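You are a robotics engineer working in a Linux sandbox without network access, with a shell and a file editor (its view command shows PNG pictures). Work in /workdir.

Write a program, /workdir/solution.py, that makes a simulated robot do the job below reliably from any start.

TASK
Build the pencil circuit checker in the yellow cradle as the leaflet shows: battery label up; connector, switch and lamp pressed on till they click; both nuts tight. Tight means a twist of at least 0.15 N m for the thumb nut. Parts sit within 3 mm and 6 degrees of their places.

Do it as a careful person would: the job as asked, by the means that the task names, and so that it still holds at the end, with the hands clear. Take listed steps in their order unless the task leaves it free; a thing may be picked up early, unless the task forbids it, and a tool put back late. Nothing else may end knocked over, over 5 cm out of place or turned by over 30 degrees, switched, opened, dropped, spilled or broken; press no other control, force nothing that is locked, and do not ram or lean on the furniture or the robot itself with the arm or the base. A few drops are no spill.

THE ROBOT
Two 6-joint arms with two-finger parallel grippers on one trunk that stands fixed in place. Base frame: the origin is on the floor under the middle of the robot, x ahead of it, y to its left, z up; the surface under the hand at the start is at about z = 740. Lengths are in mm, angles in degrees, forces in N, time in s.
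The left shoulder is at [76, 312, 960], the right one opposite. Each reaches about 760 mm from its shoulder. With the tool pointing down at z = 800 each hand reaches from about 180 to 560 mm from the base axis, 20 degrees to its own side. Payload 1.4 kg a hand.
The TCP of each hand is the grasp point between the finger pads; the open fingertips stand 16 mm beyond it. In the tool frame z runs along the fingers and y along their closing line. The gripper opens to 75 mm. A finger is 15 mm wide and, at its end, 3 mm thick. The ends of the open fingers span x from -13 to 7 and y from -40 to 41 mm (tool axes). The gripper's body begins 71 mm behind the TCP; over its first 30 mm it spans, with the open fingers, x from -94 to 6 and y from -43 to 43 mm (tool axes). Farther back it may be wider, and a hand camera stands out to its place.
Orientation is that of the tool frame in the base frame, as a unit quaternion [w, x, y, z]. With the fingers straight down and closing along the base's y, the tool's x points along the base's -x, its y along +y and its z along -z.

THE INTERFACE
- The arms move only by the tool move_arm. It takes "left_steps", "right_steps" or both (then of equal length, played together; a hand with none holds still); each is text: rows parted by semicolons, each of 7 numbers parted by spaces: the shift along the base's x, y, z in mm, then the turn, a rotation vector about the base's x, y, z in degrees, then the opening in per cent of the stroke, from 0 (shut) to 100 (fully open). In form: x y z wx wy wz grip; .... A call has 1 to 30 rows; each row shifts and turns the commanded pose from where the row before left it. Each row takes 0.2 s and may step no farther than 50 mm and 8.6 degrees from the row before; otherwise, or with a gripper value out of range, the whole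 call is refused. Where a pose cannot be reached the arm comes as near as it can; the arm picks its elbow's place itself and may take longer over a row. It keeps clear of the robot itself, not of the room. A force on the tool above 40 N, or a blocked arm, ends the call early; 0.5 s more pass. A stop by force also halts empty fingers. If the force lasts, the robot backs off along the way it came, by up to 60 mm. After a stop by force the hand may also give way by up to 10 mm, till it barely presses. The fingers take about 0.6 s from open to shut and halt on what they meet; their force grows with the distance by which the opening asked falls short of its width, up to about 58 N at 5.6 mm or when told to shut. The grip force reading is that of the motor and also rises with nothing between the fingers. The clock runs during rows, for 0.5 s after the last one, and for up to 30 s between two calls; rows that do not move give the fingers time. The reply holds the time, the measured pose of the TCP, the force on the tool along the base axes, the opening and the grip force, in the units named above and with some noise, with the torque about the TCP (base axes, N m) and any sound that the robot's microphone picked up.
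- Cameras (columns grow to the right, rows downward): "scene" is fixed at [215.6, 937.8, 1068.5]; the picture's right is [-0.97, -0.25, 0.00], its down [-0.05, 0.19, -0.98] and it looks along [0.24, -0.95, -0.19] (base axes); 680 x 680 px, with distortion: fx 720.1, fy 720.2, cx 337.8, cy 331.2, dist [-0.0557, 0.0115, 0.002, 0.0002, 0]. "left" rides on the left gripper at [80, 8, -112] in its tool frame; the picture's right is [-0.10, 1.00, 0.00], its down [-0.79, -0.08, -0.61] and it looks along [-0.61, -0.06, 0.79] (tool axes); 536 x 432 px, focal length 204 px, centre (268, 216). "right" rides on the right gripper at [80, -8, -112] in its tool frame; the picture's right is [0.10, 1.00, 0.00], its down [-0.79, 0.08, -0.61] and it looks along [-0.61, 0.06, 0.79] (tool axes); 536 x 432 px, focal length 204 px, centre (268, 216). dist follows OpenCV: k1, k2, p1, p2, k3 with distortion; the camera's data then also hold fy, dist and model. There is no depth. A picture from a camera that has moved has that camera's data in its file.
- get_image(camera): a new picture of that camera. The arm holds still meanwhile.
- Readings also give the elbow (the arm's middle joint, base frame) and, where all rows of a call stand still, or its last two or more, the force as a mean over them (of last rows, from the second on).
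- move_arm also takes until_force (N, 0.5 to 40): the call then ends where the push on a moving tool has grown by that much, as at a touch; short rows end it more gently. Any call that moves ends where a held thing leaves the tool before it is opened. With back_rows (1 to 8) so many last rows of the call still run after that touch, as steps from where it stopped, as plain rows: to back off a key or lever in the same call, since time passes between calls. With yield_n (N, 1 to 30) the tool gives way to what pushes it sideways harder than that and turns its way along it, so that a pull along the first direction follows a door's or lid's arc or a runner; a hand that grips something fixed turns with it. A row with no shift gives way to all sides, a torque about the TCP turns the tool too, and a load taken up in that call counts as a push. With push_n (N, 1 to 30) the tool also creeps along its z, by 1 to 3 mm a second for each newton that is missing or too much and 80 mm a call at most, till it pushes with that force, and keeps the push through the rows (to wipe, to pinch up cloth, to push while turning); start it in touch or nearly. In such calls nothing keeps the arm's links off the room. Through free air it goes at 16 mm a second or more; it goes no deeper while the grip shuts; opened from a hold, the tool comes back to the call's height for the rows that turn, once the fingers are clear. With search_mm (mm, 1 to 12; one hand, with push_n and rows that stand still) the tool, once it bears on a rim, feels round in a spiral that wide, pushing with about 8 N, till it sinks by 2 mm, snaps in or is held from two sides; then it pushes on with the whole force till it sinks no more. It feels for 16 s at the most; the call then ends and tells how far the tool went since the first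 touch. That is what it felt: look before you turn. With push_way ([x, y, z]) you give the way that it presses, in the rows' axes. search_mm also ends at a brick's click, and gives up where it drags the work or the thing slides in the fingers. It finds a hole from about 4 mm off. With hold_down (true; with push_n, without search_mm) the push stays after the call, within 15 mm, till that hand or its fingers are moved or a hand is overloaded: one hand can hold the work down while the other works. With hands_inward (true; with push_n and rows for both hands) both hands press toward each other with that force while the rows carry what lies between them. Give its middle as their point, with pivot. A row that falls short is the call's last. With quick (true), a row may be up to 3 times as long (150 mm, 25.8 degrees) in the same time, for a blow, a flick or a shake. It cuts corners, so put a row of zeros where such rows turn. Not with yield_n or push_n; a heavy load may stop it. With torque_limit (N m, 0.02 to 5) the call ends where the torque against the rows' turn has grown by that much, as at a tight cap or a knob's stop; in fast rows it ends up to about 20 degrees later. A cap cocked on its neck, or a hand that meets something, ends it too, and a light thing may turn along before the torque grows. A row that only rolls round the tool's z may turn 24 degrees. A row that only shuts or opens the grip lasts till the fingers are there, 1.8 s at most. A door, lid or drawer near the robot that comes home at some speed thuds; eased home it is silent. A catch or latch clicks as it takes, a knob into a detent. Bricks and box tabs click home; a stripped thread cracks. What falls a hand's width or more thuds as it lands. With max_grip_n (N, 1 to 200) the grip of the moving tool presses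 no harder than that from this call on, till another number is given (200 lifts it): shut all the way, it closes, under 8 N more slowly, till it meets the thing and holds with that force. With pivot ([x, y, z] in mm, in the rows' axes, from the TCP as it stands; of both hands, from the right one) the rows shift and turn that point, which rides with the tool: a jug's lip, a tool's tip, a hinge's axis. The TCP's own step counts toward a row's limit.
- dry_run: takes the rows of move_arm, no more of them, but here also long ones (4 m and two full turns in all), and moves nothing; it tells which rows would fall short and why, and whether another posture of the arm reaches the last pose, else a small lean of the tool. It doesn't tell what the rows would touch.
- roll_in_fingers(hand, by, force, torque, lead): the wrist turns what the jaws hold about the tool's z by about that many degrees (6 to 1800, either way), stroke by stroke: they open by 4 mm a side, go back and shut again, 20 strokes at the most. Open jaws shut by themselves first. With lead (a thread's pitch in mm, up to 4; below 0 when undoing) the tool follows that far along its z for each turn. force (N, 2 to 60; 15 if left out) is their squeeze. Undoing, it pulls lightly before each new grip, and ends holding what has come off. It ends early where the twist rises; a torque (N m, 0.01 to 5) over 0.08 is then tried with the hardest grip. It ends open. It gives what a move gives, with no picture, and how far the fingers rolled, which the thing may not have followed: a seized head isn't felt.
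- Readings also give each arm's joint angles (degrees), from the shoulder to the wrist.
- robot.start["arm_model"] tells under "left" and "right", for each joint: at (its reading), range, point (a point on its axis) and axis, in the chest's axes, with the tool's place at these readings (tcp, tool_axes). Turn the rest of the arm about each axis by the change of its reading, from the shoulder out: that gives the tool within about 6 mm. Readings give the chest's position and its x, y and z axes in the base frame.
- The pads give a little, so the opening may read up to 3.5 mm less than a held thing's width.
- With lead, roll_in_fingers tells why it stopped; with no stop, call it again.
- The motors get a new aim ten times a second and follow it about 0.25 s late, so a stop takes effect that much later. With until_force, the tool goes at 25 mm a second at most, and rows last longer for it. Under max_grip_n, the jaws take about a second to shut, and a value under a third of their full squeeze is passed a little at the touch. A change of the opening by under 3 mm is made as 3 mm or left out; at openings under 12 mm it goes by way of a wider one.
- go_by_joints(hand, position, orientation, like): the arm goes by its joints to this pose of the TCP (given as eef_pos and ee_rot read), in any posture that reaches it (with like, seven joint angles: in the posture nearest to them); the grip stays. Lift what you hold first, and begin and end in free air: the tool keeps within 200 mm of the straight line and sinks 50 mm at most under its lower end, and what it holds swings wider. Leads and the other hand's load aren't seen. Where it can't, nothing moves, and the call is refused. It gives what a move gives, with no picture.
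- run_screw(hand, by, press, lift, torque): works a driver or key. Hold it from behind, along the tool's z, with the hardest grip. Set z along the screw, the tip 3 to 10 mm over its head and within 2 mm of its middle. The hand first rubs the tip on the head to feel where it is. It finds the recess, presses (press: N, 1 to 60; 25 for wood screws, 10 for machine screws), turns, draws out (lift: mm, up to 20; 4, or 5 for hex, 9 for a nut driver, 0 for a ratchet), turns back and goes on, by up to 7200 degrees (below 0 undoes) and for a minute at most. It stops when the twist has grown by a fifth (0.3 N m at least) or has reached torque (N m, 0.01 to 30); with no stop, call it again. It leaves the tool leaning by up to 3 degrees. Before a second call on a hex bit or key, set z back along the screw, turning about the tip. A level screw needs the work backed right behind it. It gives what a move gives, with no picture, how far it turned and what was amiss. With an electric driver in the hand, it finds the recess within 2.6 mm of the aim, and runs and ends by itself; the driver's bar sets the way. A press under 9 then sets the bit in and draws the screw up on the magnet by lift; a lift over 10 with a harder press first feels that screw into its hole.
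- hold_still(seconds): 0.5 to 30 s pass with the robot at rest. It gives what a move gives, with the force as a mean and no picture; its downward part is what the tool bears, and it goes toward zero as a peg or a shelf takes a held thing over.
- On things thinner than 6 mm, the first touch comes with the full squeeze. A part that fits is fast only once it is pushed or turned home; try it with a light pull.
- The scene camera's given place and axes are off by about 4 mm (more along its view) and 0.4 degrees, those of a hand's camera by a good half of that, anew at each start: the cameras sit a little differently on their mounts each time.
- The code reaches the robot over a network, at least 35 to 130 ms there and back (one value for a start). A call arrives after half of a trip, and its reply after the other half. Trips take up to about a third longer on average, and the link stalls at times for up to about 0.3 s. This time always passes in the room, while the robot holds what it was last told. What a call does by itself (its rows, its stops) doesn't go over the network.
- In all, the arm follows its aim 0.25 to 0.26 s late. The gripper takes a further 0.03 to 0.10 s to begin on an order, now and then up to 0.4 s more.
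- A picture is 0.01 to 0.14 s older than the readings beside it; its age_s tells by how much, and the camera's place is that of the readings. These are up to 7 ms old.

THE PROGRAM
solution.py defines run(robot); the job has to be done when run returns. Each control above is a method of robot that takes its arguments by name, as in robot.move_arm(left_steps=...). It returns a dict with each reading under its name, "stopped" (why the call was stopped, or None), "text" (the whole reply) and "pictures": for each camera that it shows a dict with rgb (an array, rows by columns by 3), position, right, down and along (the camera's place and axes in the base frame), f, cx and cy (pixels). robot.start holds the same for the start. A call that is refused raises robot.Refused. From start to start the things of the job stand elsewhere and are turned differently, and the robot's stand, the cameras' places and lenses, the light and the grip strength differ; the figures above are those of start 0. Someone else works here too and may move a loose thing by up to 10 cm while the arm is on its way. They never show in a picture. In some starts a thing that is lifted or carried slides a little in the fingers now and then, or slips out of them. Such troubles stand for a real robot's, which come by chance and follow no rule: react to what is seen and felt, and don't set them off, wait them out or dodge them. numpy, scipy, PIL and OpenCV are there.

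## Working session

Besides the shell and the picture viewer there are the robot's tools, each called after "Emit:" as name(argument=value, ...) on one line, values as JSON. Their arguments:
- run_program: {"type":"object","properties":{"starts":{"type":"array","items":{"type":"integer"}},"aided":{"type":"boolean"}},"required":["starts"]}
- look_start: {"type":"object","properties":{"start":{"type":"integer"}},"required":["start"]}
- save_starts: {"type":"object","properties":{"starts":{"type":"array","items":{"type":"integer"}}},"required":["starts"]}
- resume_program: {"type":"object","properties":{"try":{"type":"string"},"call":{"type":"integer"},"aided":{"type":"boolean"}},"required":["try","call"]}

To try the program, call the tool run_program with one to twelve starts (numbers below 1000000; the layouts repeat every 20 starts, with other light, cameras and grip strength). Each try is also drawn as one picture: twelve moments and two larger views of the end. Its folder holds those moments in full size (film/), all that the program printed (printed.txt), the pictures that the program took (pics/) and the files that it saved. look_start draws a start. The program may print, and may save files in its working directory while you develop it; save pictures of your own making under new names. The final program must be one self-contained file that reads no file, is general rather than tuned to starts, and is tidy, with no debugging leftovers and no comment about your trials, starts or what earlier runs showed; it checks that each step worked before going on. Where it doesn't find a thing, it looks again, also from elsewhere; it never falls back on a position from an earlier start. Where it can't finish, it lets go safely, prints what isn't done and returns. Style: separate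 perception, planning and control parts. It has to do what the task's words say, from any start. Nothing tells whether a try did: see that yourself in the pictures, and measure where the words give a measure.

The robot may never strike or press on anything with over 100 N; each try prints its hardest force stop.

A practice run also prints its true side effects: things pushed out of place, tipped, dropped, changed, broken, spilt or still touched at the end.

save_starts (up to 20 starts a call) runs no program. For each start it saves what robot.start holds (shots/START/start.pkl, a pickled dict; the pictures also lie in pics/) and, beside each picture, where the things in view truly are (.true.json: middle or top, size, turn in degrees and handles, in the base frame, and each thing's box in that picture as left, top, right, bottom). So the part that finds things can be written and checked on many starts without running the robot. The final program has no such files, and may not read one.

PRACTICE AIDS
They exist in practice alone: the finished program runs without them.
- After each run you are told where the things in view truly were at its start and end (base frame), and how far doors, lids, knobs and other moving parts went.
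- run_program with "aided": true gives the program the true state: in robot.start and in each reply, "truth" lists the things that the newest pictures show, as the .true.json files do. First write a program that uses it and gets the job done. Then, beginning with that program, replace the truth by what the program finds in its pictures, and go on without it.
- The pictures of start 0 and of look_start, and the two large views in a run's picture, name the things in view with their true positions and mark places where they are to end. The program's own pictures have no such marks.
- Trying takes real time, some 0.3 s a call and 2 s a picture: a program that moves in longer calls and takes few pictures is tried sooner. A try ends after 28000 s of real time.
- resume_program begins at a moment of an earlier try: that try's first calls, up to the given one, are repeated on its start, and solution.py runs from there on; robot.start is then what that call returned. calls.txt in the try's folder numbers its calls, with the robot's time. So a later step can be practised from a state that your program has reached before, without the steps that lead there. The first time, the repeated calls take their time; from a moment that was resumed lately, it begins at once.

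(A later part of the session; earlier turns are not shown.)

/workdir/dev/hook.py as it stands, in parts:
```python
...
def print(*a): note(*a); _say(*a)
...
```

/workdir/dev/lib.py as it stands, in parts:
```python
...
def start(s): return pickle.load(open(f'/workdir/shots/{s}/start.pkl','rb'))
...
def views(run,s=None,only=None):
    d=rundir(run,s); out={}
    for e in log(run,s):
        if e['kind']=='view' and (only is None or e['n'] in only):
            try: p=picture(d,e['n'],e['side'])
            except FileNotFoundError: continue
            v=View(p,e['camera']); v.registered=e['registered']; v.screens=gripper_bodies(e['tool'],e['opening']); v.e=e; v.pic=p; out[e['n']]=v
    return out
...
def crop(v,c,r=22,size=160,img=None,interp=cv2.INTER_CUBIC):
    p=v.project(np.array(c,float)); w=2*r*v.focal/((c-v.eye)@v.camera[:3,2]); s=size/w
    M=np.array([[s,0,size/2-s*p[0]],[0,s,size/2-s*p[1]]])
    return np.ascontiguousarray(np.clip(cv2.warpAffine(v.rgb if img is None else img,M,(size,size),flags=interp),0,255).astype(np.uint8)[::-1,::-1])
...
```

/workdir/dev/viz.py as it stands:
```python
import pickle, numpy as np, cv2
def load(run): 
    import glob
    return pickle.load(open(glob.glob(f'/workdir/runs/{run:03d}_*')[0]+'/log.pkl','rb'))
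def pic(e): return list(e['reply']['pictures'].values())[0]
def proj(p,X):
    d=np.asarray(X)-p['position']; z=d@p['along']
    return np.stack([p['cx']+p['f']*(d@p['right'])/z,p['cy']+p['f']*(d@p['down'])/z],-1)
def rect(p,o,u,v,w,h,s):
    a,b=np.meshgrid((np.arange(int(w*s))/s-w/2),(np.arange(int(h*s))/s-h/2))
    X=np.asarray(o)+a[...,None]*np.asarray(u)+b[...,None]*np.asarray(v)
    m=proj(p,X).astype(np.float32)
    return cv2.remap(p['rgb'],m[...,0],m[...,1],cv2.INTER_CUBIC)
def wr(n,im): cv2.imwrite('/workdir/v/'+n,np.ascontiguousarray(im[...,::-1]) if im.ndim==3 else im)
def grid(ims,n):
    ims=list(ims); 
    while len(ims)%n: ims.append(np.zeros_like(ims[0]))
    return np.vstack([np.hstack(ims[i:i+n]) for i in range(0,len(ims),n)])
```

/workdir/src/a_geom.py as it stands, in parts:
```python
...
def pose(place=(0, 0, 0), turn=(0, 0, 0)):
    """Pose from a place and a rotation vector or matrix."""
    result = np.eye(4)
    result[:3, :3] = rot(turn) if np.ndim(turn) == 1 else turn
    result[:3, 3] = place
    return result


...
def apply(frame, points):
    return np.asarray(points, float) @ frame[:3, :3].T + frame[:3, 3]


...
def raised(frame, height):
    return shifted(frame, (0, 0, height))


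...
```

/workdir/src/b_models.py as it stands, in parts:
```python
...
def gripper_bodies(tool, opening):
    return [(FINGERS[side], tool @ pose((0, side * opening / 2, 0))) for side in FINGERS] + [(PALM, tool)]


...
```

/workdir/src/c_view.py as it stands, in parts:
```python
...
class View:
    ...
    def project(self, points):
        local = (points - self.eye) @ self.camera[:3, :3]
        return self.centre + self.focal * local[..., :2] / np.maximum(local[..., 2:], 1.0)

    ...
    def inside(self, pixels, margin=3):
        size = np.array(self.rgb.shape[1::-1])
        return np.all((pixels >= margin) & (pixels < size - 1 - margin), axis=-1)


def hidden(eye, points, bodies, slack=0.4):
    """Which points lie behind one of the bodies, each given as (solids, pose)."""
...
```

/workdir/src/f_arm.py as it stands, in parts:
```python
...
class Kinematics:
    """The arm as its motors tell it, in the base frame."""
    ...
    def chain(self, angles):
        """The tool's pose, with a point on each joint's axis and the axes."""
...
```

```bash
cd /workdir; cat > dev/t4.py <<'EOF'
exec(open('/workdir/dev/lib.py').read())
import re
D=pickle.load(open('runs/009_start33/dry.pkl','rb')); k=Kinematics(start(13),'left')
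def dist(P): 
    P=np.atleast_2d(P)
    return np.hypot(np.maximum(P[:,0]-173,0),np.maximum(P[:,2]-825,0)).min(),np.hypot(P[:,0]-60,P[:,1]-300).min(),np.hypot(P[:,0],P[:,1]).min()
G=np.vstack([apply(f,s.points) for S,f in gripper_bodies(pose(),75) for s in S])
for T,q,sp,t in D:
    T=raised(T,752); c=apply(T,[88,8,-123]); P=k.chain(q)[1]
    dc,dg,dw=dist(c),dist(apply(T,G)),dist(P[3:5])
    bad='short' in t
    if (bad or dg[0]<35 or dg[1]<110 or dw[2]<190) and dc[0]>30 and dc[1]>80: print('BAD' if bad else 'ok ',q.round(0),'tcp',T[:3,3].round(),'cam',np.round(dc),'grip',np.round(dg),'wr',np.round(dw),re.findall(r'short: ([^(]*)',t),re.findall(r'by ([\d.]+) mm',t))
EOF
python3 dev/t4.py | sort
```

```text
BAD [  15.    0.  153.   30.   76. -103.] tcp [235. 255. 786.] cam [135. 241. 461.] grip [  8. 110. 259.] wr [146. 180. 345.] ['row 4 '] ['10.0']
BAD [  31.   -6.  155.   33.   84. -114.] tcp [223. 230. 799.] cam [162. 251. 418.] grip [  0.  85. 226.] wr [147. 165. 295.] ['row 4 '] ['27.0']
BAD [  48.   19.  131.   35.   56. -100.] tcp [197.  63. 791.] cam [147. 306. 347.] grip [  0. 207. 156.] wr [147. 275. 263.] ['row 4 '] ['23.0']
BAD [  55.   13.  137.   34.   82. -114.] tcp [220. 100. 791.] cam [170. 325. 345.] grip [  4. 165. 151.] wr [140. 248. 225.] ['row 4 '] ['32.0']
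BAD [ -8.   0. 155.   8.  87.  -9.] tcp [264. 326. 784.] cam [ 51.  92. 367.] grip [ 61. 131. 342.] wr [156. 179. 401.] ['row 4 '] ['6.0']
BAD [ 33. -19. 159.  30. 105.  56.] tcp [194. 222. 815.] cam [ 80. 121. 197.] grip [  0.  76. 209.] wr [162. 137. 285.] ['row 4 '] ['10.0']
BAD [ 40. -22. 162.  29. 113.  65.] tcp [192. 226. 813.] cam [ 61. 127. 187.] grip [  0.  66. 181.] wr [157. 123. 268.] ['row 4 '] ['19.0']
BAD [ 41.  19. 142.  46. 119. -43.] tcp [220. 300. 829.] cam [164. 168. 370.] grip [  0.  98. 189.] wr [114. 209. 270.] ['row 4 '] ['7.0']
BAD [ 55.  18. 125.  18.  53. -60.] tcp [205. -27. 829.] cam [122. 307. 303.] grip [  0. 258. 135.] wr [174. 296. 238.] ['row 4 '] ['6.0']
BAD [ 56.  12. 135.  10.  75. -30.] tcp [223.  26. 811.] cam [ 78. 219. 280.] grip [  3. 199. 157.] wr [161. 258. 224.] ['row 4 '] ['5.0']
BAD [ 58.  24. 142.  20. 114. -78.] tcp [267. 173. 773.] cam [154. 259. 347.] grip [  0. 168. 127.] wr [ 82. 239. 211.] ['row 4 '] ['14.0']
BAD [ 59.  14. 146. -20.  71. -21.] tcp [205. -16. 801.] cam [ 31. 221. 243.] grip [  0. 167. 137.] wr [129. 224. 206.] ['row 4 '] ['38.0']
BAD [ 60.  14. 135.  19. 109.  60.] tcp [218.  62. 792.] cam [ 48. 234. 113.] grip [ 20. 203. 125.] wr [139. 260. 203.] ['row 4 '] ['11.0']
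BAD [ 70.  34.  98.  49. 108.  95.] tcp [200. -60. 812.] cam [ 76. 404. 134.] grip [  0. 320. 126.] wr [160. 387. 201.] ['row 4 '] ['8.0']
BAD [ 70.  44.  87.  58.  93. -19.] tcp [201. -24. 807.] cam [121. 295. 213.] grip [  0. 332. 137.] wr [143. 417. 223.] ['row 4 '] ['29.0']
BAD [ 70.  58.  66.  72.  98. -26.] tcp [231. -37. 797.] cam [136. 346. 244.] grip [  4. 348. 169.] wr [125. 459. 256.] ['row 4 '] ['5.0']
BAD [ 71.  40.  88.  57. 104. 109.] tcp [193. -91. 813.] cam [ 85. 457. 183.] grip [  0. 330. 138.] wr [161. 413. 214.] ['row 4 '] ['25.0']
BAD [ 71.  56.  61.  67.  94. -38.] tcp [235. -96. 811.] cam [151. 389. 269.] grip [ 10. 386. 188.] wr [152. 479. 263.] ['row 4 '] ['20.0']
BAD [ 72.  -4. 155.  38. 113. -68.] tcp [196. 210. 831.] cam [163. 182. 315.] grip [ 0. 88. 98.] wr [140. 163. 175.] ['row 3, 4 '] ['8.0']
BAD [ 74.  37. 100.  52. 116. 110.] tcp [195. -42. 790.] cam [ 34. 411. 136.] grip [  0. 294. 108.] wr [133. 377. 176.] ['row 4 '] ['41.0']
BAD [ 79.  54.  84.  62. 110. -43.] tcp [209. -13. 777.] cam [115. 345. 227.] grip [  0. 304. 113.] wr [ 78. 417. 179.] ['row 4 '] ['52.0']
BAD [ 81.  26. 157.  10. 126. -69.] tcp [208. 195. 773.] cam [104. 186. 277.] grip [ 0. 93. 63.] wr [ 52. 166. 148.] ['row 3, 4 '] ['12.0']
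BAD [ 81.  42. 103.  63. 118. -41.] tcp [202.  62. 824.] cam [153. 288. 207.] grip [  0. 232.  61.] wr [ 99. 349. 121.] ['row 4 '] ['49.0']
BAD [-19. -10. 161.  22.  81. -50.] tcp [198. 356. 790.] cam [ 67. 130. 435.] grip [  0.  77. 341.] wr [141. 145. 400.] ['row 4 '] ['18.0']
BAD [-27. -20. 163.  11.  61. -46.] tcp [258. 342. 820.] cam [ 40. 132. 432.] grip [ 40.  86. 354.] wr [156. 125. 396.] ['row 4 '] ['23.0']
BAD [-45.  18. 141.  40.  75.  37.] tcp [207. 349. 799.] cam [125. 137. 375.] grip [  0. 109. 379.] wr [117. 221. 505.] ['row 4 '] ['23.0']
ok  [  15.   13.  153.   11.  107. -100.] tcp [291. 330. 774.] cam [172. 268. 489.] grip [ 10. 132. 279.] wr [124. 197. 353.] [] []
ok  [  17.    2.  159.   14.  101. -116.] tcp [279. 306. 786.] cam [182. 269. 474.] grip [  4.  98. 276.] wr [125. 167. 333.] [] []
ok  [  25.   16.  142.   31.   55. -105.] tcp [230. 152. 778.] cam [150. 266. 416.] grip [ 13. 159. 223.] wr [148. 230. 335.] [] []
ok  [  61.   45.   83.   62.   62. -110.] tcp [222. -81. 807.] cam [190. 468. 363.] grip [ 24. 340. 161.] wr [175. 424. 274.] [] []
ok  [  64.   19.  144.    6.  124. -110.] tcp [302.  99. 811.] cam [189. 320. 316.] grip [  0. 186.  90.] wr [ 95. 235. 187.] [] []
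ok  [  9.  25. 150.  11.  53.  79.] tcp [218. 136. 782.] cam [115. 218. 257.] grip [  0. 135. 222.] wr [107. 203. 373.] [] []
ok  [ -2.  -2. 146.  36.  89. -39.] tcp [233. 331. 823.] cam [119. 140. 425.] grip [ 28. 122. 339.] wr [189. 204. 405.] [] []
ok  [ -2.  27. 139.  31.  61.  57.] tcp [240. 195. 785.] cam [125. 201. 300.] grip [ 24. 142. 282.] wr [144. 236. 428.] [] []
ok  [ -6.  28. 127.  50.  84.  13.] tcp [227. 289. 798.] cam [124. 139. 348.] grip [ 29. 143. 337.] wr [189. 271. 465.] [] []
ok  [ 11.  11. 136.  47.  79.  37.] tcp [211. 211. 830.] cam [149. 148. 258.] grip [ 11. 131. 280.] wr [192. 238. 389.] [] []
ok  [ 13.   2. 147.  31.  90. -67.] tcp [255. 294. 804.] cam [127. 205. 456.] grip [ 32. 128. 280.] wr [171. 208. 364.] [] []
ok  [ 16. -11. 152.  43.  98. 114.] tcp [222. 234. 824.] cam [120. 240. 261.] grip [  6.  87. 255.] wr [176. 167. 335.] [] []
ok  [ 22.  17. 140.  35.  79.  40.] tcp [190. 183. 790.] cam [108. 148. 224.] grip [  0. 127. 240.] wr [151. 231. 346.] [] []
ok  [ 36.  13. 130.  37.  85.  78.] tcp [236. 100. 819.] cam [124. 270. 182.] grip [ 30. 200. 238.] wr [189. 272. 313.] [] []
ok  [ 40.  -2. 145.  34.  87. -44.] tcp [218. 198. 822.] cam [122. 156. 365.] grip [  2. 128. 190.] wr [173. 207. 276.] [] []
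ok  [ 42.   3. 140.  34.  89. -19.] tcp [214. 176. 821.] cam [114. 122. 316.] grip [  0. 166. 207.] wr [174. 228. 273.] [] []
ok  [ 42.  36. 115.  53.  95. -12.] tcp [236. 176. 788.] cam [122. 189. 305.] grip [ 24. 195. 228.] wr [159. 318. 311.] [] []
ok  [ 44.  19. 136.  25.  90.   3.] tcp [213. 148. 773.] cam [ 72. 129. 261.] grip [  0. 204. 193.] wr [136. 261. 274.] [] []
ok  [ 45.  27. 127.  31.  77.  70.] tcp [194.  55. 777.] cam [ 92. 274. 145.] grip [  0. 213. 189.] wr [140. 295. 284.] [] []
ok  [ 45.  30. 134.  43. 117. -43.] tcp [243. 262. 798.] cam [147. 195. 359.] grip [  0. 132. 193.] wr [100. 245. 266.] [] []
ok  [ 47.  27. 119.  32.  36. -89.] tcp [201. -16. 815.] cam [144. 337. 328.] grip [  0. 262. 158.] wr [164. 326. 287.] [] []
ok  [ 54.   9. 133.  39.  94. -80.] tcp [251. 129. 829.] cam [192. 279. 360.] grip [ 32. 190. 166.] wr [172. 259. 230.] [] []
ok  [ 56.  25. 123.  32.  94.  93.] tcp [207.  22. 778.] cam [ 70. 335. 128.] grip [  0. 245. 165.] wr [136. 311. 237.] [] []
ok  [ 56.  38. 108.  46. 108. -57.] tcp [302. 100. 790.] cam [188. 314. 350.] grip [ 21. 256. 190.] wr [136. 355. 261.] [] []
ok  [ 56.  39. 111.  54. 119. -48.] tcp [291. 152. 811.] cam [185. 283. 331.] grip [ 10. 221. 183.] wr [117. 331. 246.] [] []
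ok  [ 60.  28. 105.  41.  89. -13.] tcp [238.   4. 824.] cam [121. 252. 240.] grip [ 22. 312. 168.] wr [184. 363. 242.] [] []
ok  [ 64.  45.  96.  68. 110. -31.] tcp [246.  96. 820.] cam [167. 281. 271.] grip [  0. 236. 157.] wr [116. 370. 223.] [] []
ok  [ 66.  38.  96.  29.  80. -28.] tcp [ 231. -104.  804.] cam [100. 339. 252.] grip [ 10. 342. 177.] wr [161. 400. 233.] [] []
ok  [ 73.  67.  48.  76. 126. -71.] tcp [ 320. -101.  831.] cam [215. 486. 339.] grip [ 11. 413. 206.] wr [116. 495. 269.] [] []
ok  [-10.   2. 145.  36.  88.  45.] tcp [236. 293. 815.] cam [118. 142. 295.] grip [ 24. 120. 367.] wr [180. 210. 430.] [] []
ok  [50. 48. 90. 58. 62. 59.] tcp [196. -41. 804.] cam [131. 358. 189.] grip [  2. 308. 175.] wr [175. 406. 319.] [] []
ok  [64. 63. 57. 66. 87. 29.] tcp [ 220. -104.  775.] cam [ 82. 370. 175.] grip [ 12. 399. 232.] wr [148. 489. 306.] [] []
ok  [66. 49. 76. 45. 95. 26.] tcp [ 239. -118.  797.] cam [ 76. 356. 165.] grip [ 21. 398. 216.] wr [162. 453. 269.] [] []
ok  [67. 41. 85. 44. 96. 28.] tcp [ 226. -101.  822.] cam [ 98. 335. 146.] grip [ 20. 371. 190.] wr [179. 427. 245.] [] []
```

```bash
cd /workdir; cat > dev/t5.py <<'EOF'
exec(open('/workdir/dev/lib.py').read())
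ims=[]
for run,s in ((8,29),(8,35),(8,20)):
    V=views(run,s)
    for c in ((-45,-250,5),(55,-250,5),(-54,127,12),(-85,128,17),(75,122,17)):
        c=np.array(c,float)
        vs=[v for v in V.values() if v.inside(v.project(c),30) and not hidden(v.eye,c[None]+[[0,0,0],[0,15,0],[0,-15,0],[15,0,0]],v.screens).any()]
        v=min(vs,key=lambda v:(c-v.eye)@v.camera[:3,2]); ims.append(crop(v,c,24,330))
wr('a.png',grid(ims,5))
EOF
python3 dev/t5.py
```

```text
(no output)
```

View /workdir/v/a.png

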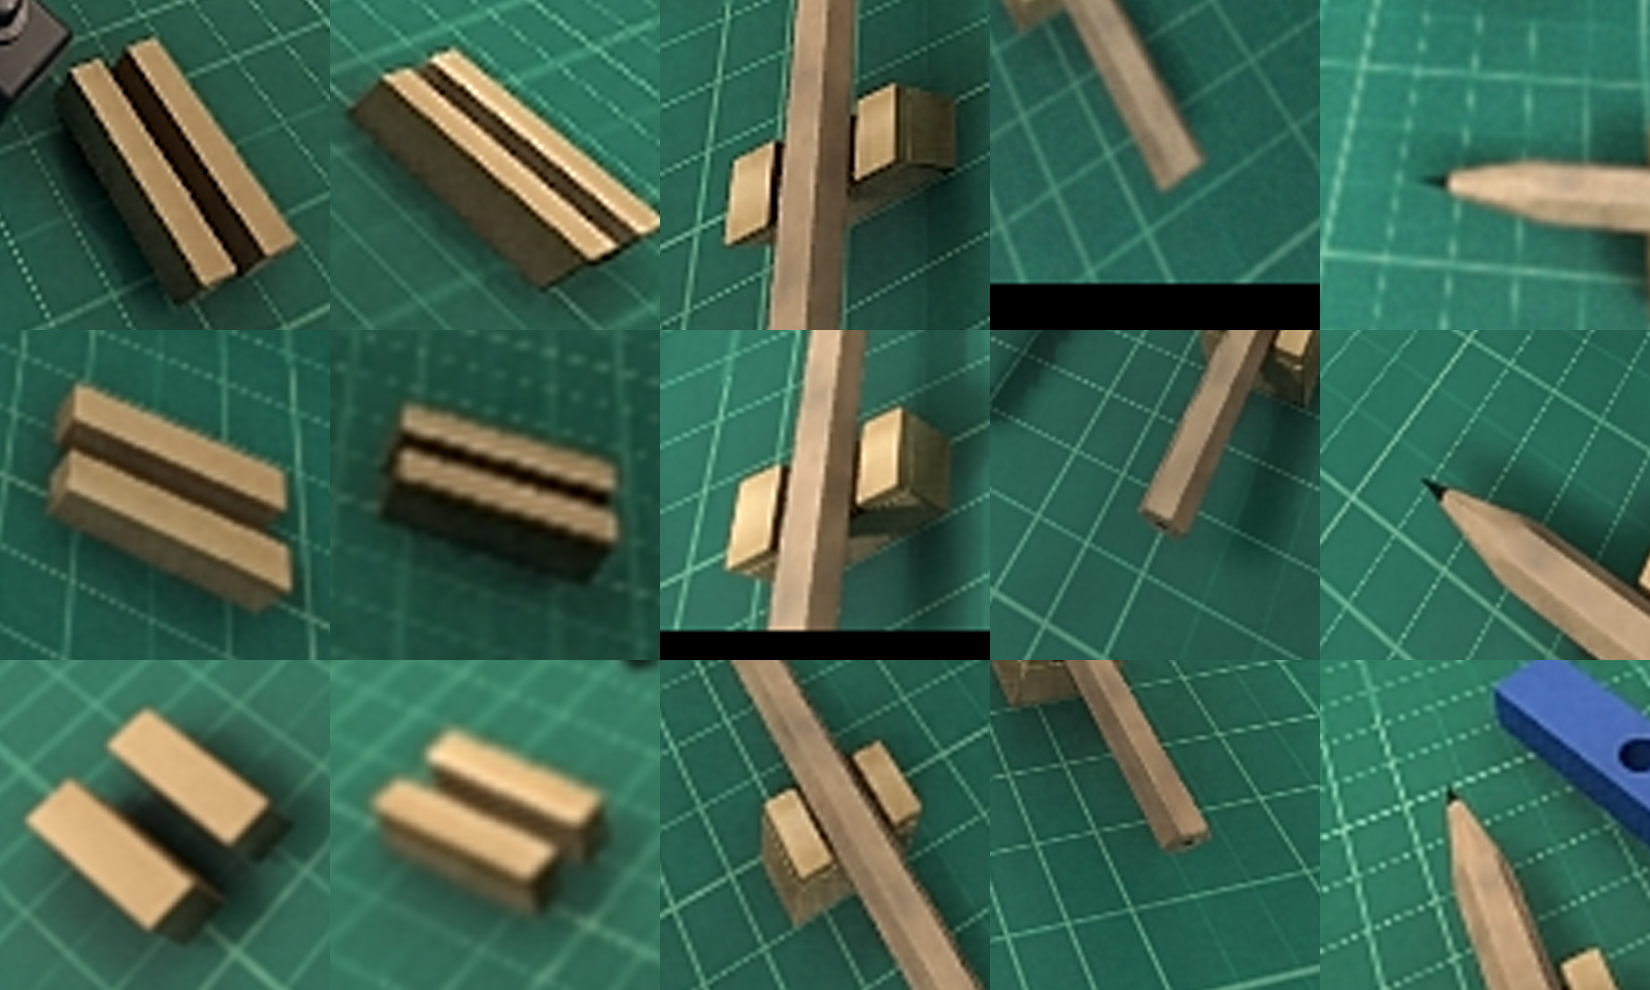

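```bash
cd /workdir && ls -la . src dev && cat build.sh
```

```text
.:
total 96
drwxr-xr-x 10 agent agent  4096 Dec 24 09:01 .
drwxr-xr-x 22 root  root   4096 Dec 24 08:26 ..
drwxr-xr-x  2 agent agent  4096 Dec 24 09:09 __pycache__
-rwxr-xr-x  1 agent agent   153 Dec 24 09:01 build.sh
drwxr-xr-x  2 agent agent  4096 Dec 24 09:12 dev
drwxr-xr-x  2 agent agent  4096 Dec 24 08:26 pics
drwxr-xr-x 17 agent agent  4096 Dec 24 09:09 runs
drwxr-xr-x 22 agent agent  4096 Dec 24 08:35 shots
-rw-r--r--  1 agent agent 42108 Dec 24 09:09 solution.py
drwxr-xr-x  2 agent agent  4096 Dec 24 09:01 src
drwxr-xr-x  3 agent agent  4096 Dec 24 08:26 start0
-rw-r--r--  1 agent agent   712 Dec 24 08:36 tab.py
drwxr-xr-x  2 agent agent  4096 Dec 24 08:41 v

dev:
total 48300
drwxr-xr-x  2 agent agent     4096 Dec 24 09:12 .
drwxr-xr-x 10 agent agent     4096 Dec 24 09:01 ..
-rw-r--r--  1 agent agent     1986 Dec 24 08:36 base.py
-rw-r--r--  1 agent agent     1091 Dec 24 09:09 exp_dry.py
-rw-r--r--  1 agent agent     1076 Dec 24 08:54 exp_stiff.py
-rw-r--r--  1 agent agent     1887 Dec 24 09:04 exp_survey.py
-rw-r--r--  1 agent agent     2120 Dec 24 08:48 f1.py
-rw-r--r--  1 agent agent     2845 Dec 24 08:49 f2.py
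-rw-r--r--  1 agent agent     3511 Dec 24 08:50 f3.py
-rw-r--r--  1 agent agent     1890 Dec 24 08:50 f4.py
-rw-r--r--  1 agent agent      680 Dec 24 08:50 f5.py
-rw-r--r--  1 agent agent     2951 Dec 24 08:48 fitdims.py
-rw-r--r--  1 agent agent     2231 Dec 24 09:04 hook.py
-rw-r--r--  1 agent agent     1497 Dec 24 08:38 kin.py
-rw-r--r--  1 agent agent     2910 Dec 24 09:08 lib.py
-rw-r--r--  1 agent agent     4987 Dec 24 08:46 loc0.py
-rw-r--r--  1 agent agent 49347291 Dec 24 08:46 posed.pkl
-rw-r--r--  1 agent agent      630 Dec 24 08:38 reach.py
-rw-r--r--  1 agent agent      800 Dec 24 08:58 s1.py
-rw-r--r--  1 agent agent      878 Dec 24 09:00 t1.py
-rw-r--r--  1 agent agent      766 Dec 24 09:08 t2.py
-rw-r--r--  1 agent agent      695 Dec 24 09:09 t3.py
-rw-r--r--  1 agent agent      813 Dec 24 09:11 t4.py
-rw-r--r--  1 agent agent      469 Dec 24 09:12 t5.py
-rw-r--r--  1 agent agent     2100 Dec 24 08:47 tri.py
-rw-r--r--  1 agent agent      909 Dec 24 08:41 viz.py

src:
total 60
drwxr-xr-x  2 agent agent 4096 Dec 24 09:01 .
drwxr-xr-x 10 agent agent 4096 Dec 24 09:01 ..
-rw-r--r--  1 agent agent 4965 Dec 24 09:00 a_geom.py
-rw-r--r--  1 agent agent 7408 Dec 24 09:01 b_models.py
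-rw-r--r--  1 agent agent 6021 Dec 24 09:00 c_view.py
-rw-r--r--  1 agent agent 9330 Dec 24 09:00 d_mat.py
-rw-r--r--  1 agent agent 5805 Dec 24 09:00 f_arm.py
-rw-r--r--  1 agent agent 5257 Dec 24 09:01 h_hand.py
#!/bin/sh
# build.sh [extra files]: src + extras + dev hooks
cd /workdir; cat src/*.py "$@" dev/hook.py > solution.py; python3 -m py_compile solution.py
```

```bash
cd /workdir && cat src/a_geom.py src/b_models.py
```

```text
"""Builds the pencil circuit checker in its cradle.

The arms' own readings are several degrees off, so every hand picture is registered to the
grid printed on the work mat.  Cradle, fingers and parts are then measured by fitting solid
models to the picture, and each move is corrected by what the camera sees.

Lengths are in mm and angles in degrees.  A pose is a 4 x 4 matrix.  Unless said otherwise,
poses are in the mat frame: origin in the middle of the mat's surface, z up, x along the cradle
from its sockets to its far stud.
"""
import itertools

import cv2
import numpy as np
from scipy.spatial import ConvexHull
from scipy.spatial.transform import Rotation

# ======================================================================================
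# Geometry
# ======================================================================================


def rot(vector):
    """Rotation matrix of a rotation vector."""
    return cv2.Rodrigues(np.radians(np.asarray(vector, float)))[0]


def rot_vector(matrix):
    return np.degrees(Rotation.from_matrix(matrix[:3, :3]).as_rotvec())


def pose(place=(0, 0, 0), turn=(0, 0, 0)):
    """Pose from a place and a rotation vector or matrix."""
    result = np.eye(4)
    result[:3, :3] = rot(turn) if np.ndim(turn) == 1 else turn
    result[:3, 3] = place
    return result


def inv(frame):
    return pose(-frame[:3, :3].T @ frame[:3, 3], frame[:3, :3].T)


def apply(frame, points):
    return np.asarray(points, float) @ frame[:3, :3].T + frame[:3, 3]


def shifted(frame, shift):
    return pose(frame[:3, 3] + shift, frame[:3, :3])


def raised(frame, height):
    return shifted(frame, (0, 0, height))


def moved(frame, step):
    """The pose after a shift and a turn about its own origin, both along the outer axes."""
    return pose(frame[:3, 3] + step[:3], rot(step[3:]) @ frame[:3, :3])


def step_between(start, end):
    return np.r_[end[:3, 3] - start[:3, 3], rot_vector(end[:3, :3] @ start[:3, :3].T)]


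def yaw_of(frame, axis=0):
    return np.degrees(np.arctan2(frame[1, axis], frame[0, axis]))


def wrap(value, period=360.0):
    return (value + period / 2) % period - period / 2


def norm(vector):
    return float(np.linalg.norm(vector))


def unit(vectors):
    return vectors / np.maximum(np.linalg.norm(vectors, axis=-1, keepdims=True), 1e-9)


class Solid:
    """A convex body of one colour, with its face planes and points along its edges."""

    def __init__(self, corners, colour, spacing=1.2):
        self.corners = np.array(corners, float)
        self.colour = colour
        hull = ConvexHull(self.corners)
        _, first, face = np.unique(hull.equations.round(3) + 0.0, axis=0, return_index=True,
                                   return_inverse=True)
        self.planes = hull.equations[first]
        samples = []
        for i, neighbours in enumerate(hull.neighbors):
            for k, j in enumerate(neighbours):
                if i < j and face[i] != face[j]:
                    a, b = self.corners[np.delete(hull.simplices[i], k)]
                    count = max(1, int(norm(b - a) / spacing))
                    rest = np.r_[unit(b - a), hull.equations[i, :3], hull.equations[j, :3]]
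                    share = (np.arange(count)[:, None] + 0.5) / count
                    samples.append(np.c_[a + share * (b - a), np.tile(rest, (count, 1))])
        self.points, self.ways, self.side_a, self.side_b = np.hsplit(np.vstack(samples), 4)
        self.sharp = (self.side_a * self.side_b).sum(1) < 0.6

    def edges_seen(self, eye, creases):
        """Which edge points lie on the outline or, if wanted, on creases facing the eye."""
        to_eye = unit(eye - self.points)
        a, b = (to_eye * self.side_a).sum(1), (to_eye * self.side_b).sum(1)
        return (a * b < 0) | (creases & self.sharp & (np.minimum(a, b) > 0.12))

    def entry(self, eye, rays):
        """For each ray, the multiple of it at which it enters the solid (inf if it misses)."""
        slope = rays @ self.planes[:, :3].T.astype(rays.dtype)
        slope[slope == 0] = 1e-9
        reach = (-self.planes[:, :3] @ eye - self.planes[:, 3]).astype(rays.dtype) / slope
        enter = np.where(slope < 0, reach, 0).max(1)
        leave = np.where(slope > 0, reach, np.inf).min(1)
        return np.where(enter < leave, enter, np.inf)

    def distance(self, points):
        """A lower bound on each point's distance from the solid; negative inside."""
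        return (points @ self.planes[:, :3].T + self.planes[:, 3]).max(1)


def box(xs, ys, zs, colour):
    return Solid(list(itertools.product(xs, ys, zs)), colour)


def turned(profile, colour, centre=(0, 0), axis=2, sides=20):
    """A body of revolution from (height, radius) pairs."""
    angles = np.arange(sides) * 2 * np.pi / sides
    corners = [(centre[0] + r * np.cos(a), centre[1] + r * np.sin(a), h)
               for h, r in profile for a in angles]
    return Solid(np.roll(corners, axis + 1, axis=1), colour)


# ======================================================================================
# Models of the kit, the work board and the gripper
# ======================================================================================

GREEN, BLACK, WHITE, RED, BLUE, YELLOW, BRASS, WOOD, STEEL = range(9)

GRID_PITCH = 10.0
HEAVY_LINE_AT = (0.0, 30.0)             # every fifth line from these is heavy
MAT_HALF = np.array([150.0, 330.0])
TABLE_LEVEL = -12.0
TABLE_IN_BASE = 740.0

STUDS_X = (-44.0, 50.0)
STUD_TOP = 42.0
THREAD_PITCH = 1.0
NOTCH_Y = 23.0
SOCKET_X = -88.0


def cradle_solids():
    solids = [box((-103, 60), (-29.7, 29.7), (0, 5), YELLOW),
              box((-103, -73), (0, 29.7), (5, 14), BLACK),
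              box((-103, -73), (-29.7, 0), (5, 14), WHITE),
              box((-29.2, -26.3), (-15.8, 15.8), (5, 13.9), YELLOW)]
    for side in (1, -1):
        solids += [box((-26, 18), (13.8 * side, 15.7 * side), (5, 9), YELLOW),
                   box((-60.9, -56.6), (16.1 * side, 29.9 * side), (5, 22), YELLOW),
                   box((23.2, 39.3), (5 * side, 9 * side), (5, 5.05), RED)]
        solids += [turned([(14, 2.05), (14.05, 2.05)], STEEL, (SOCKET_X, y * side), sides=10) for y in (10, 20)]
    for x in STUDS_X:
        solids += [box((x - 9.7, x + 9.7), (-8, 8), (5, 22), YELLOW),
                   turned([(22, 2.95), (STUD_TOP - 0.8, 2.95), (STUD_TOP, 2.2)], STEEL, (x, 0), sides=10)]
        for side in (1, -1):
            y = NOTCH_Y * side
            solids += [box((x + 7.7 * side, x + 9.7 * side), (-8, 8), (22, 26.8), YELLOW),
                       box((x - 5, x + 5), (y - 6.9, y + 6.9), (5, 15.5), YELLOW)]
            solids += [box((x - 5, x + 5), (y + 4.7 * lip, y + 6.9 * lip), (15.5, 21.2), YELLOW) for lip in (1, -1)]
    return solids


CRADLE = cradle_solids()
CRADLE_MIDDLE = np.array([-16.0, 0.0, 8.0])     # of its yellow area
JIG = [box((-71, 28), (30.3, 36.3), (0, 4), WOOD), box((-71, 28), (-36.3, -30.3), (0, 4), WOOD),
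       box((-109.3, -103.3), (-22, 22), (0, 4), WOOD), box((60.3, 66.3), (-22, 22), (0, 4), WOOD)]
BOARD = [box(MAT_HALF[0] * np.array([-1, 1]), MAT_HALF[1] * np.array([-1, 1]), (TABLE_LEVEL, 0), GREEN)]
TABLE = [box((-450, 450), (-700, 700), (TABLE_LEVEL - 30, TABLE_LEVEL), WHITE)]

# Room that is left to the leaning leaflet behind the board and to the tubs beside it.
KEEP_OUT = [Solid([(x, y, z) for y in (-320, 240) for x, z in ((186, 25), (303, 255), (400, 25))], WHITE),
            box((-250, 300), (430, 700), (TABLE_LEVEL, 85), WHITE),
            box((-250, 400), (-700, -460), (TABLE_LEVEL, 85), WHITE)]

UPRIGHT, UPSIDE_DOWN = (0, 0, 0), (180, 0, 0)
ON_SIDES = [(90, 0, 0), (-90, 0, 0)]
ON_ENDS = [(0, 90, 0), (0, -90, 0)]


class Kind:
    """A kind of thing.  Its first solid is the body that the fingers hold, about its origin.

    rests: the turns in which it can lie on a level surface.
    twins: the turns that leave it looking and working the same.
    jaws: the axes along which the fingers may close on it.
    """

    def __init__(self, name, solids, telltale, rests=(UPRIGHT,), twins=(), jaws=(0, 1, 2)):
        self.name, self.solids, self.telltale, self.jaws = name, solids, telltale, jaws
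        self.rests = [rot(turn) for turn in rests]
        self.twins = [pose()] + [pose(turn=turn) for turn in twins]
        self.corners = np.vstack([solid.corners for solid in solids])
        self.radius = np.linalg.norm(self.corners, axis=1).max()

    def resting(self, place, turn, level):
        """Its pose when it lies so turned on a surface at that level."""
        return pose((place[0], place[1], level - (self.corners @ turn[2]).min()), turn)

    def width(self, axis):
        return float(np.ptp(self.solids[0].corners @ axis))


def plug(name, colour, top, telltale):
    pins = [turned([(-14, 0.7), (-12.8, 1.5), (-6, 1.5)], BRASS, (x, 0), sides=8) for x in (-5, 5)]
    return Kind(name, [box((-9.85, 9.85), (-7.85, 7.85), (-5.9, 5.9), colour)] + top + pins, telltale,
                [UPRIGHT, ON_SIDES[0], ON_ENDS[0]], [(0, 0, 180)], jaws=(0, 1))


BATTERY = Kind("battery",
               [box((-22.8, 22.8), (-12.9, 12.9), (-8.7, 8.7), BLACK),
                box((-18, 10.7), (-11.2, 11.2), (8.7, 8.75), WHITE),
                box((12, 21.6), (-11.8, -2.8), (8.7, 8.75), RED),
                turned([(22.8, 2.8), (25.6, 2.8)], STEEL, (-6.35, 0), axis=0, sides=8),
                turned([(22.8, 4.0), (25.6, 4.0)], STEEL, (6.35, 0), axis=0, sides=8)],
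               BLACK, [UPRIGHT, UPSIDE_DOWN] + ON_SIDES + ON_ENDS)
CONNECTOR = Kind("connector",
                 [box((-4.2, 4.2), (-12.8, 12.8), (-7, 7), BLACK),
                  box((-3.9, 3.9), (-12.3, -3.1), (7, 7.05), RED),
                  turned([(-4.2, 3.8), (-5.6, 3.8)], STEEL, (-6.35, 0), axis=0, sides=8),
                  turned([(-4.2, 2.6), (-5.6, 2.6)], STEEL, (6.35, 0), axis=0, sides=8)],
                 BLACK, [UPRIGHT, UPSIDE_DOWN] + ON_SIDES + ON_ENDS)
PENCIL = Kind("pencil", [turned([(-86, 4.05), (69, 4.05), (85, 0.4)], WOOD, axis=0, sides=6)],
              WOOD, twins=[(angle, 0, 0) for angle in range(60, 360, 60)], jaws=(1,))
BAR = Kind("clamp bar",
           [box((-31, 31), (-7, 7), (-4.45, 4.45), BLUE), turned([(-4.5, 3.55), (4.5, 3.55)], STEEL, sides=12)],
           BLUE, [UPRIGHT, ON_SIDES[0]], [(0, 0, 180), (180, 0, 0), (0, 180, 0)])
NUT = Kind("thumb nut",
           [turned([(-4.9, 11), (4.9, 11)], BRASS, sides=24), turned([(-9, 6.5), (-4.9, 6.5)], BRASS, sides=12),
            turned([(-9.05, 3.1), (4.95, 3.1)], STEEL, sides=12)],
           BRASS, [UPRIGHT, UPSIDE_DOWN, ON_SIDES[0]], [(0, 0, angle) for angle in range(30, 360, 30)])
SWITCH = plug("switch", BLACK, [turned([(5.9, 5), (7.6, 5)], BLACK, sides=12),
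                                turned([(7.6, 3.3), (11.8, 3.2)], BLACK, sides=12)], BLACK)
LAMP = plug("lamp", WHITE, [turned([(5.9, 5), (15, 4.8), (16.5, 3.8), (17, 2.3)], RED, sides=12)], RED)
PENCIL_REST = Kind("pencil rest",
                   [box((-5, 5), (-10, 10), (0, 14), WOOD), box((-5, 5), (5.2, 10), (14, 18), WOOD),
                    box((-5, 5), (-10, -5.2), (14, 18), WOOD)], WOOD, twins=[(0, 0, 180)])
PLUG_REST = Kind("plug rest", [box((-12, 12), (3, 8), (0, 10), WOOD), box((-12, 12), (-8, -3), (0, 10), WOOD)],
                 WOOD, twins=[(0, 0, 180)])
PENCIL_REST_LEVEL = 14.0

# A finger in tool axes: z, its front and back edges in x, and its thickness at the front.
FINGER_SECTIONS = [(15.7, 5.5, -6.0, 2.9), (0.0, 7.4, -18.5, 4.1), (-15.0, 7.8, -28.5, 6.6),
                   (-30.0, 7.7, -41.5, 13.3), (-58.0, 8.4, -75.0, 23.6), (-72.0, 8.4, -94.0, 28.0)]
FINGER_RELIEF = (0.3, 0.3, 0.45, 1.25, 1.25, 1.25)
PALM = [box((-96, 12), (-66, 66), (-105, -66), BLACK), box((-82, -6), (-38, 38), (-270, -105), BLACK)]


def finger_solids(side):
    rings = [[(x, side * y, z) for x, y in ((front, gap), (front, thick), (back, gap), (back, min(thick, 5.0)))]
             for (z, front, back, thick), gap in zip(FINGER_SECTIONS, FINGER_RELIEF)]
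    return [Solid(lower + upper, BLACK) for lower, upper in zip(rings, rings[1:])]


FINGERS = {side: finger_solids(side) for side in (1, -1)}


def gripper_bodies(tool, opening):
    return [(FINGERS[side], tool @ pose((0, side * opening / 2, 0))) for side in FINGERS] + [(PALM, tool)]


def support_level(place):
    return 0.0 if np.all(np.abs(place[:2]) < MAT_HALF) else TABLE_LEVEL
```

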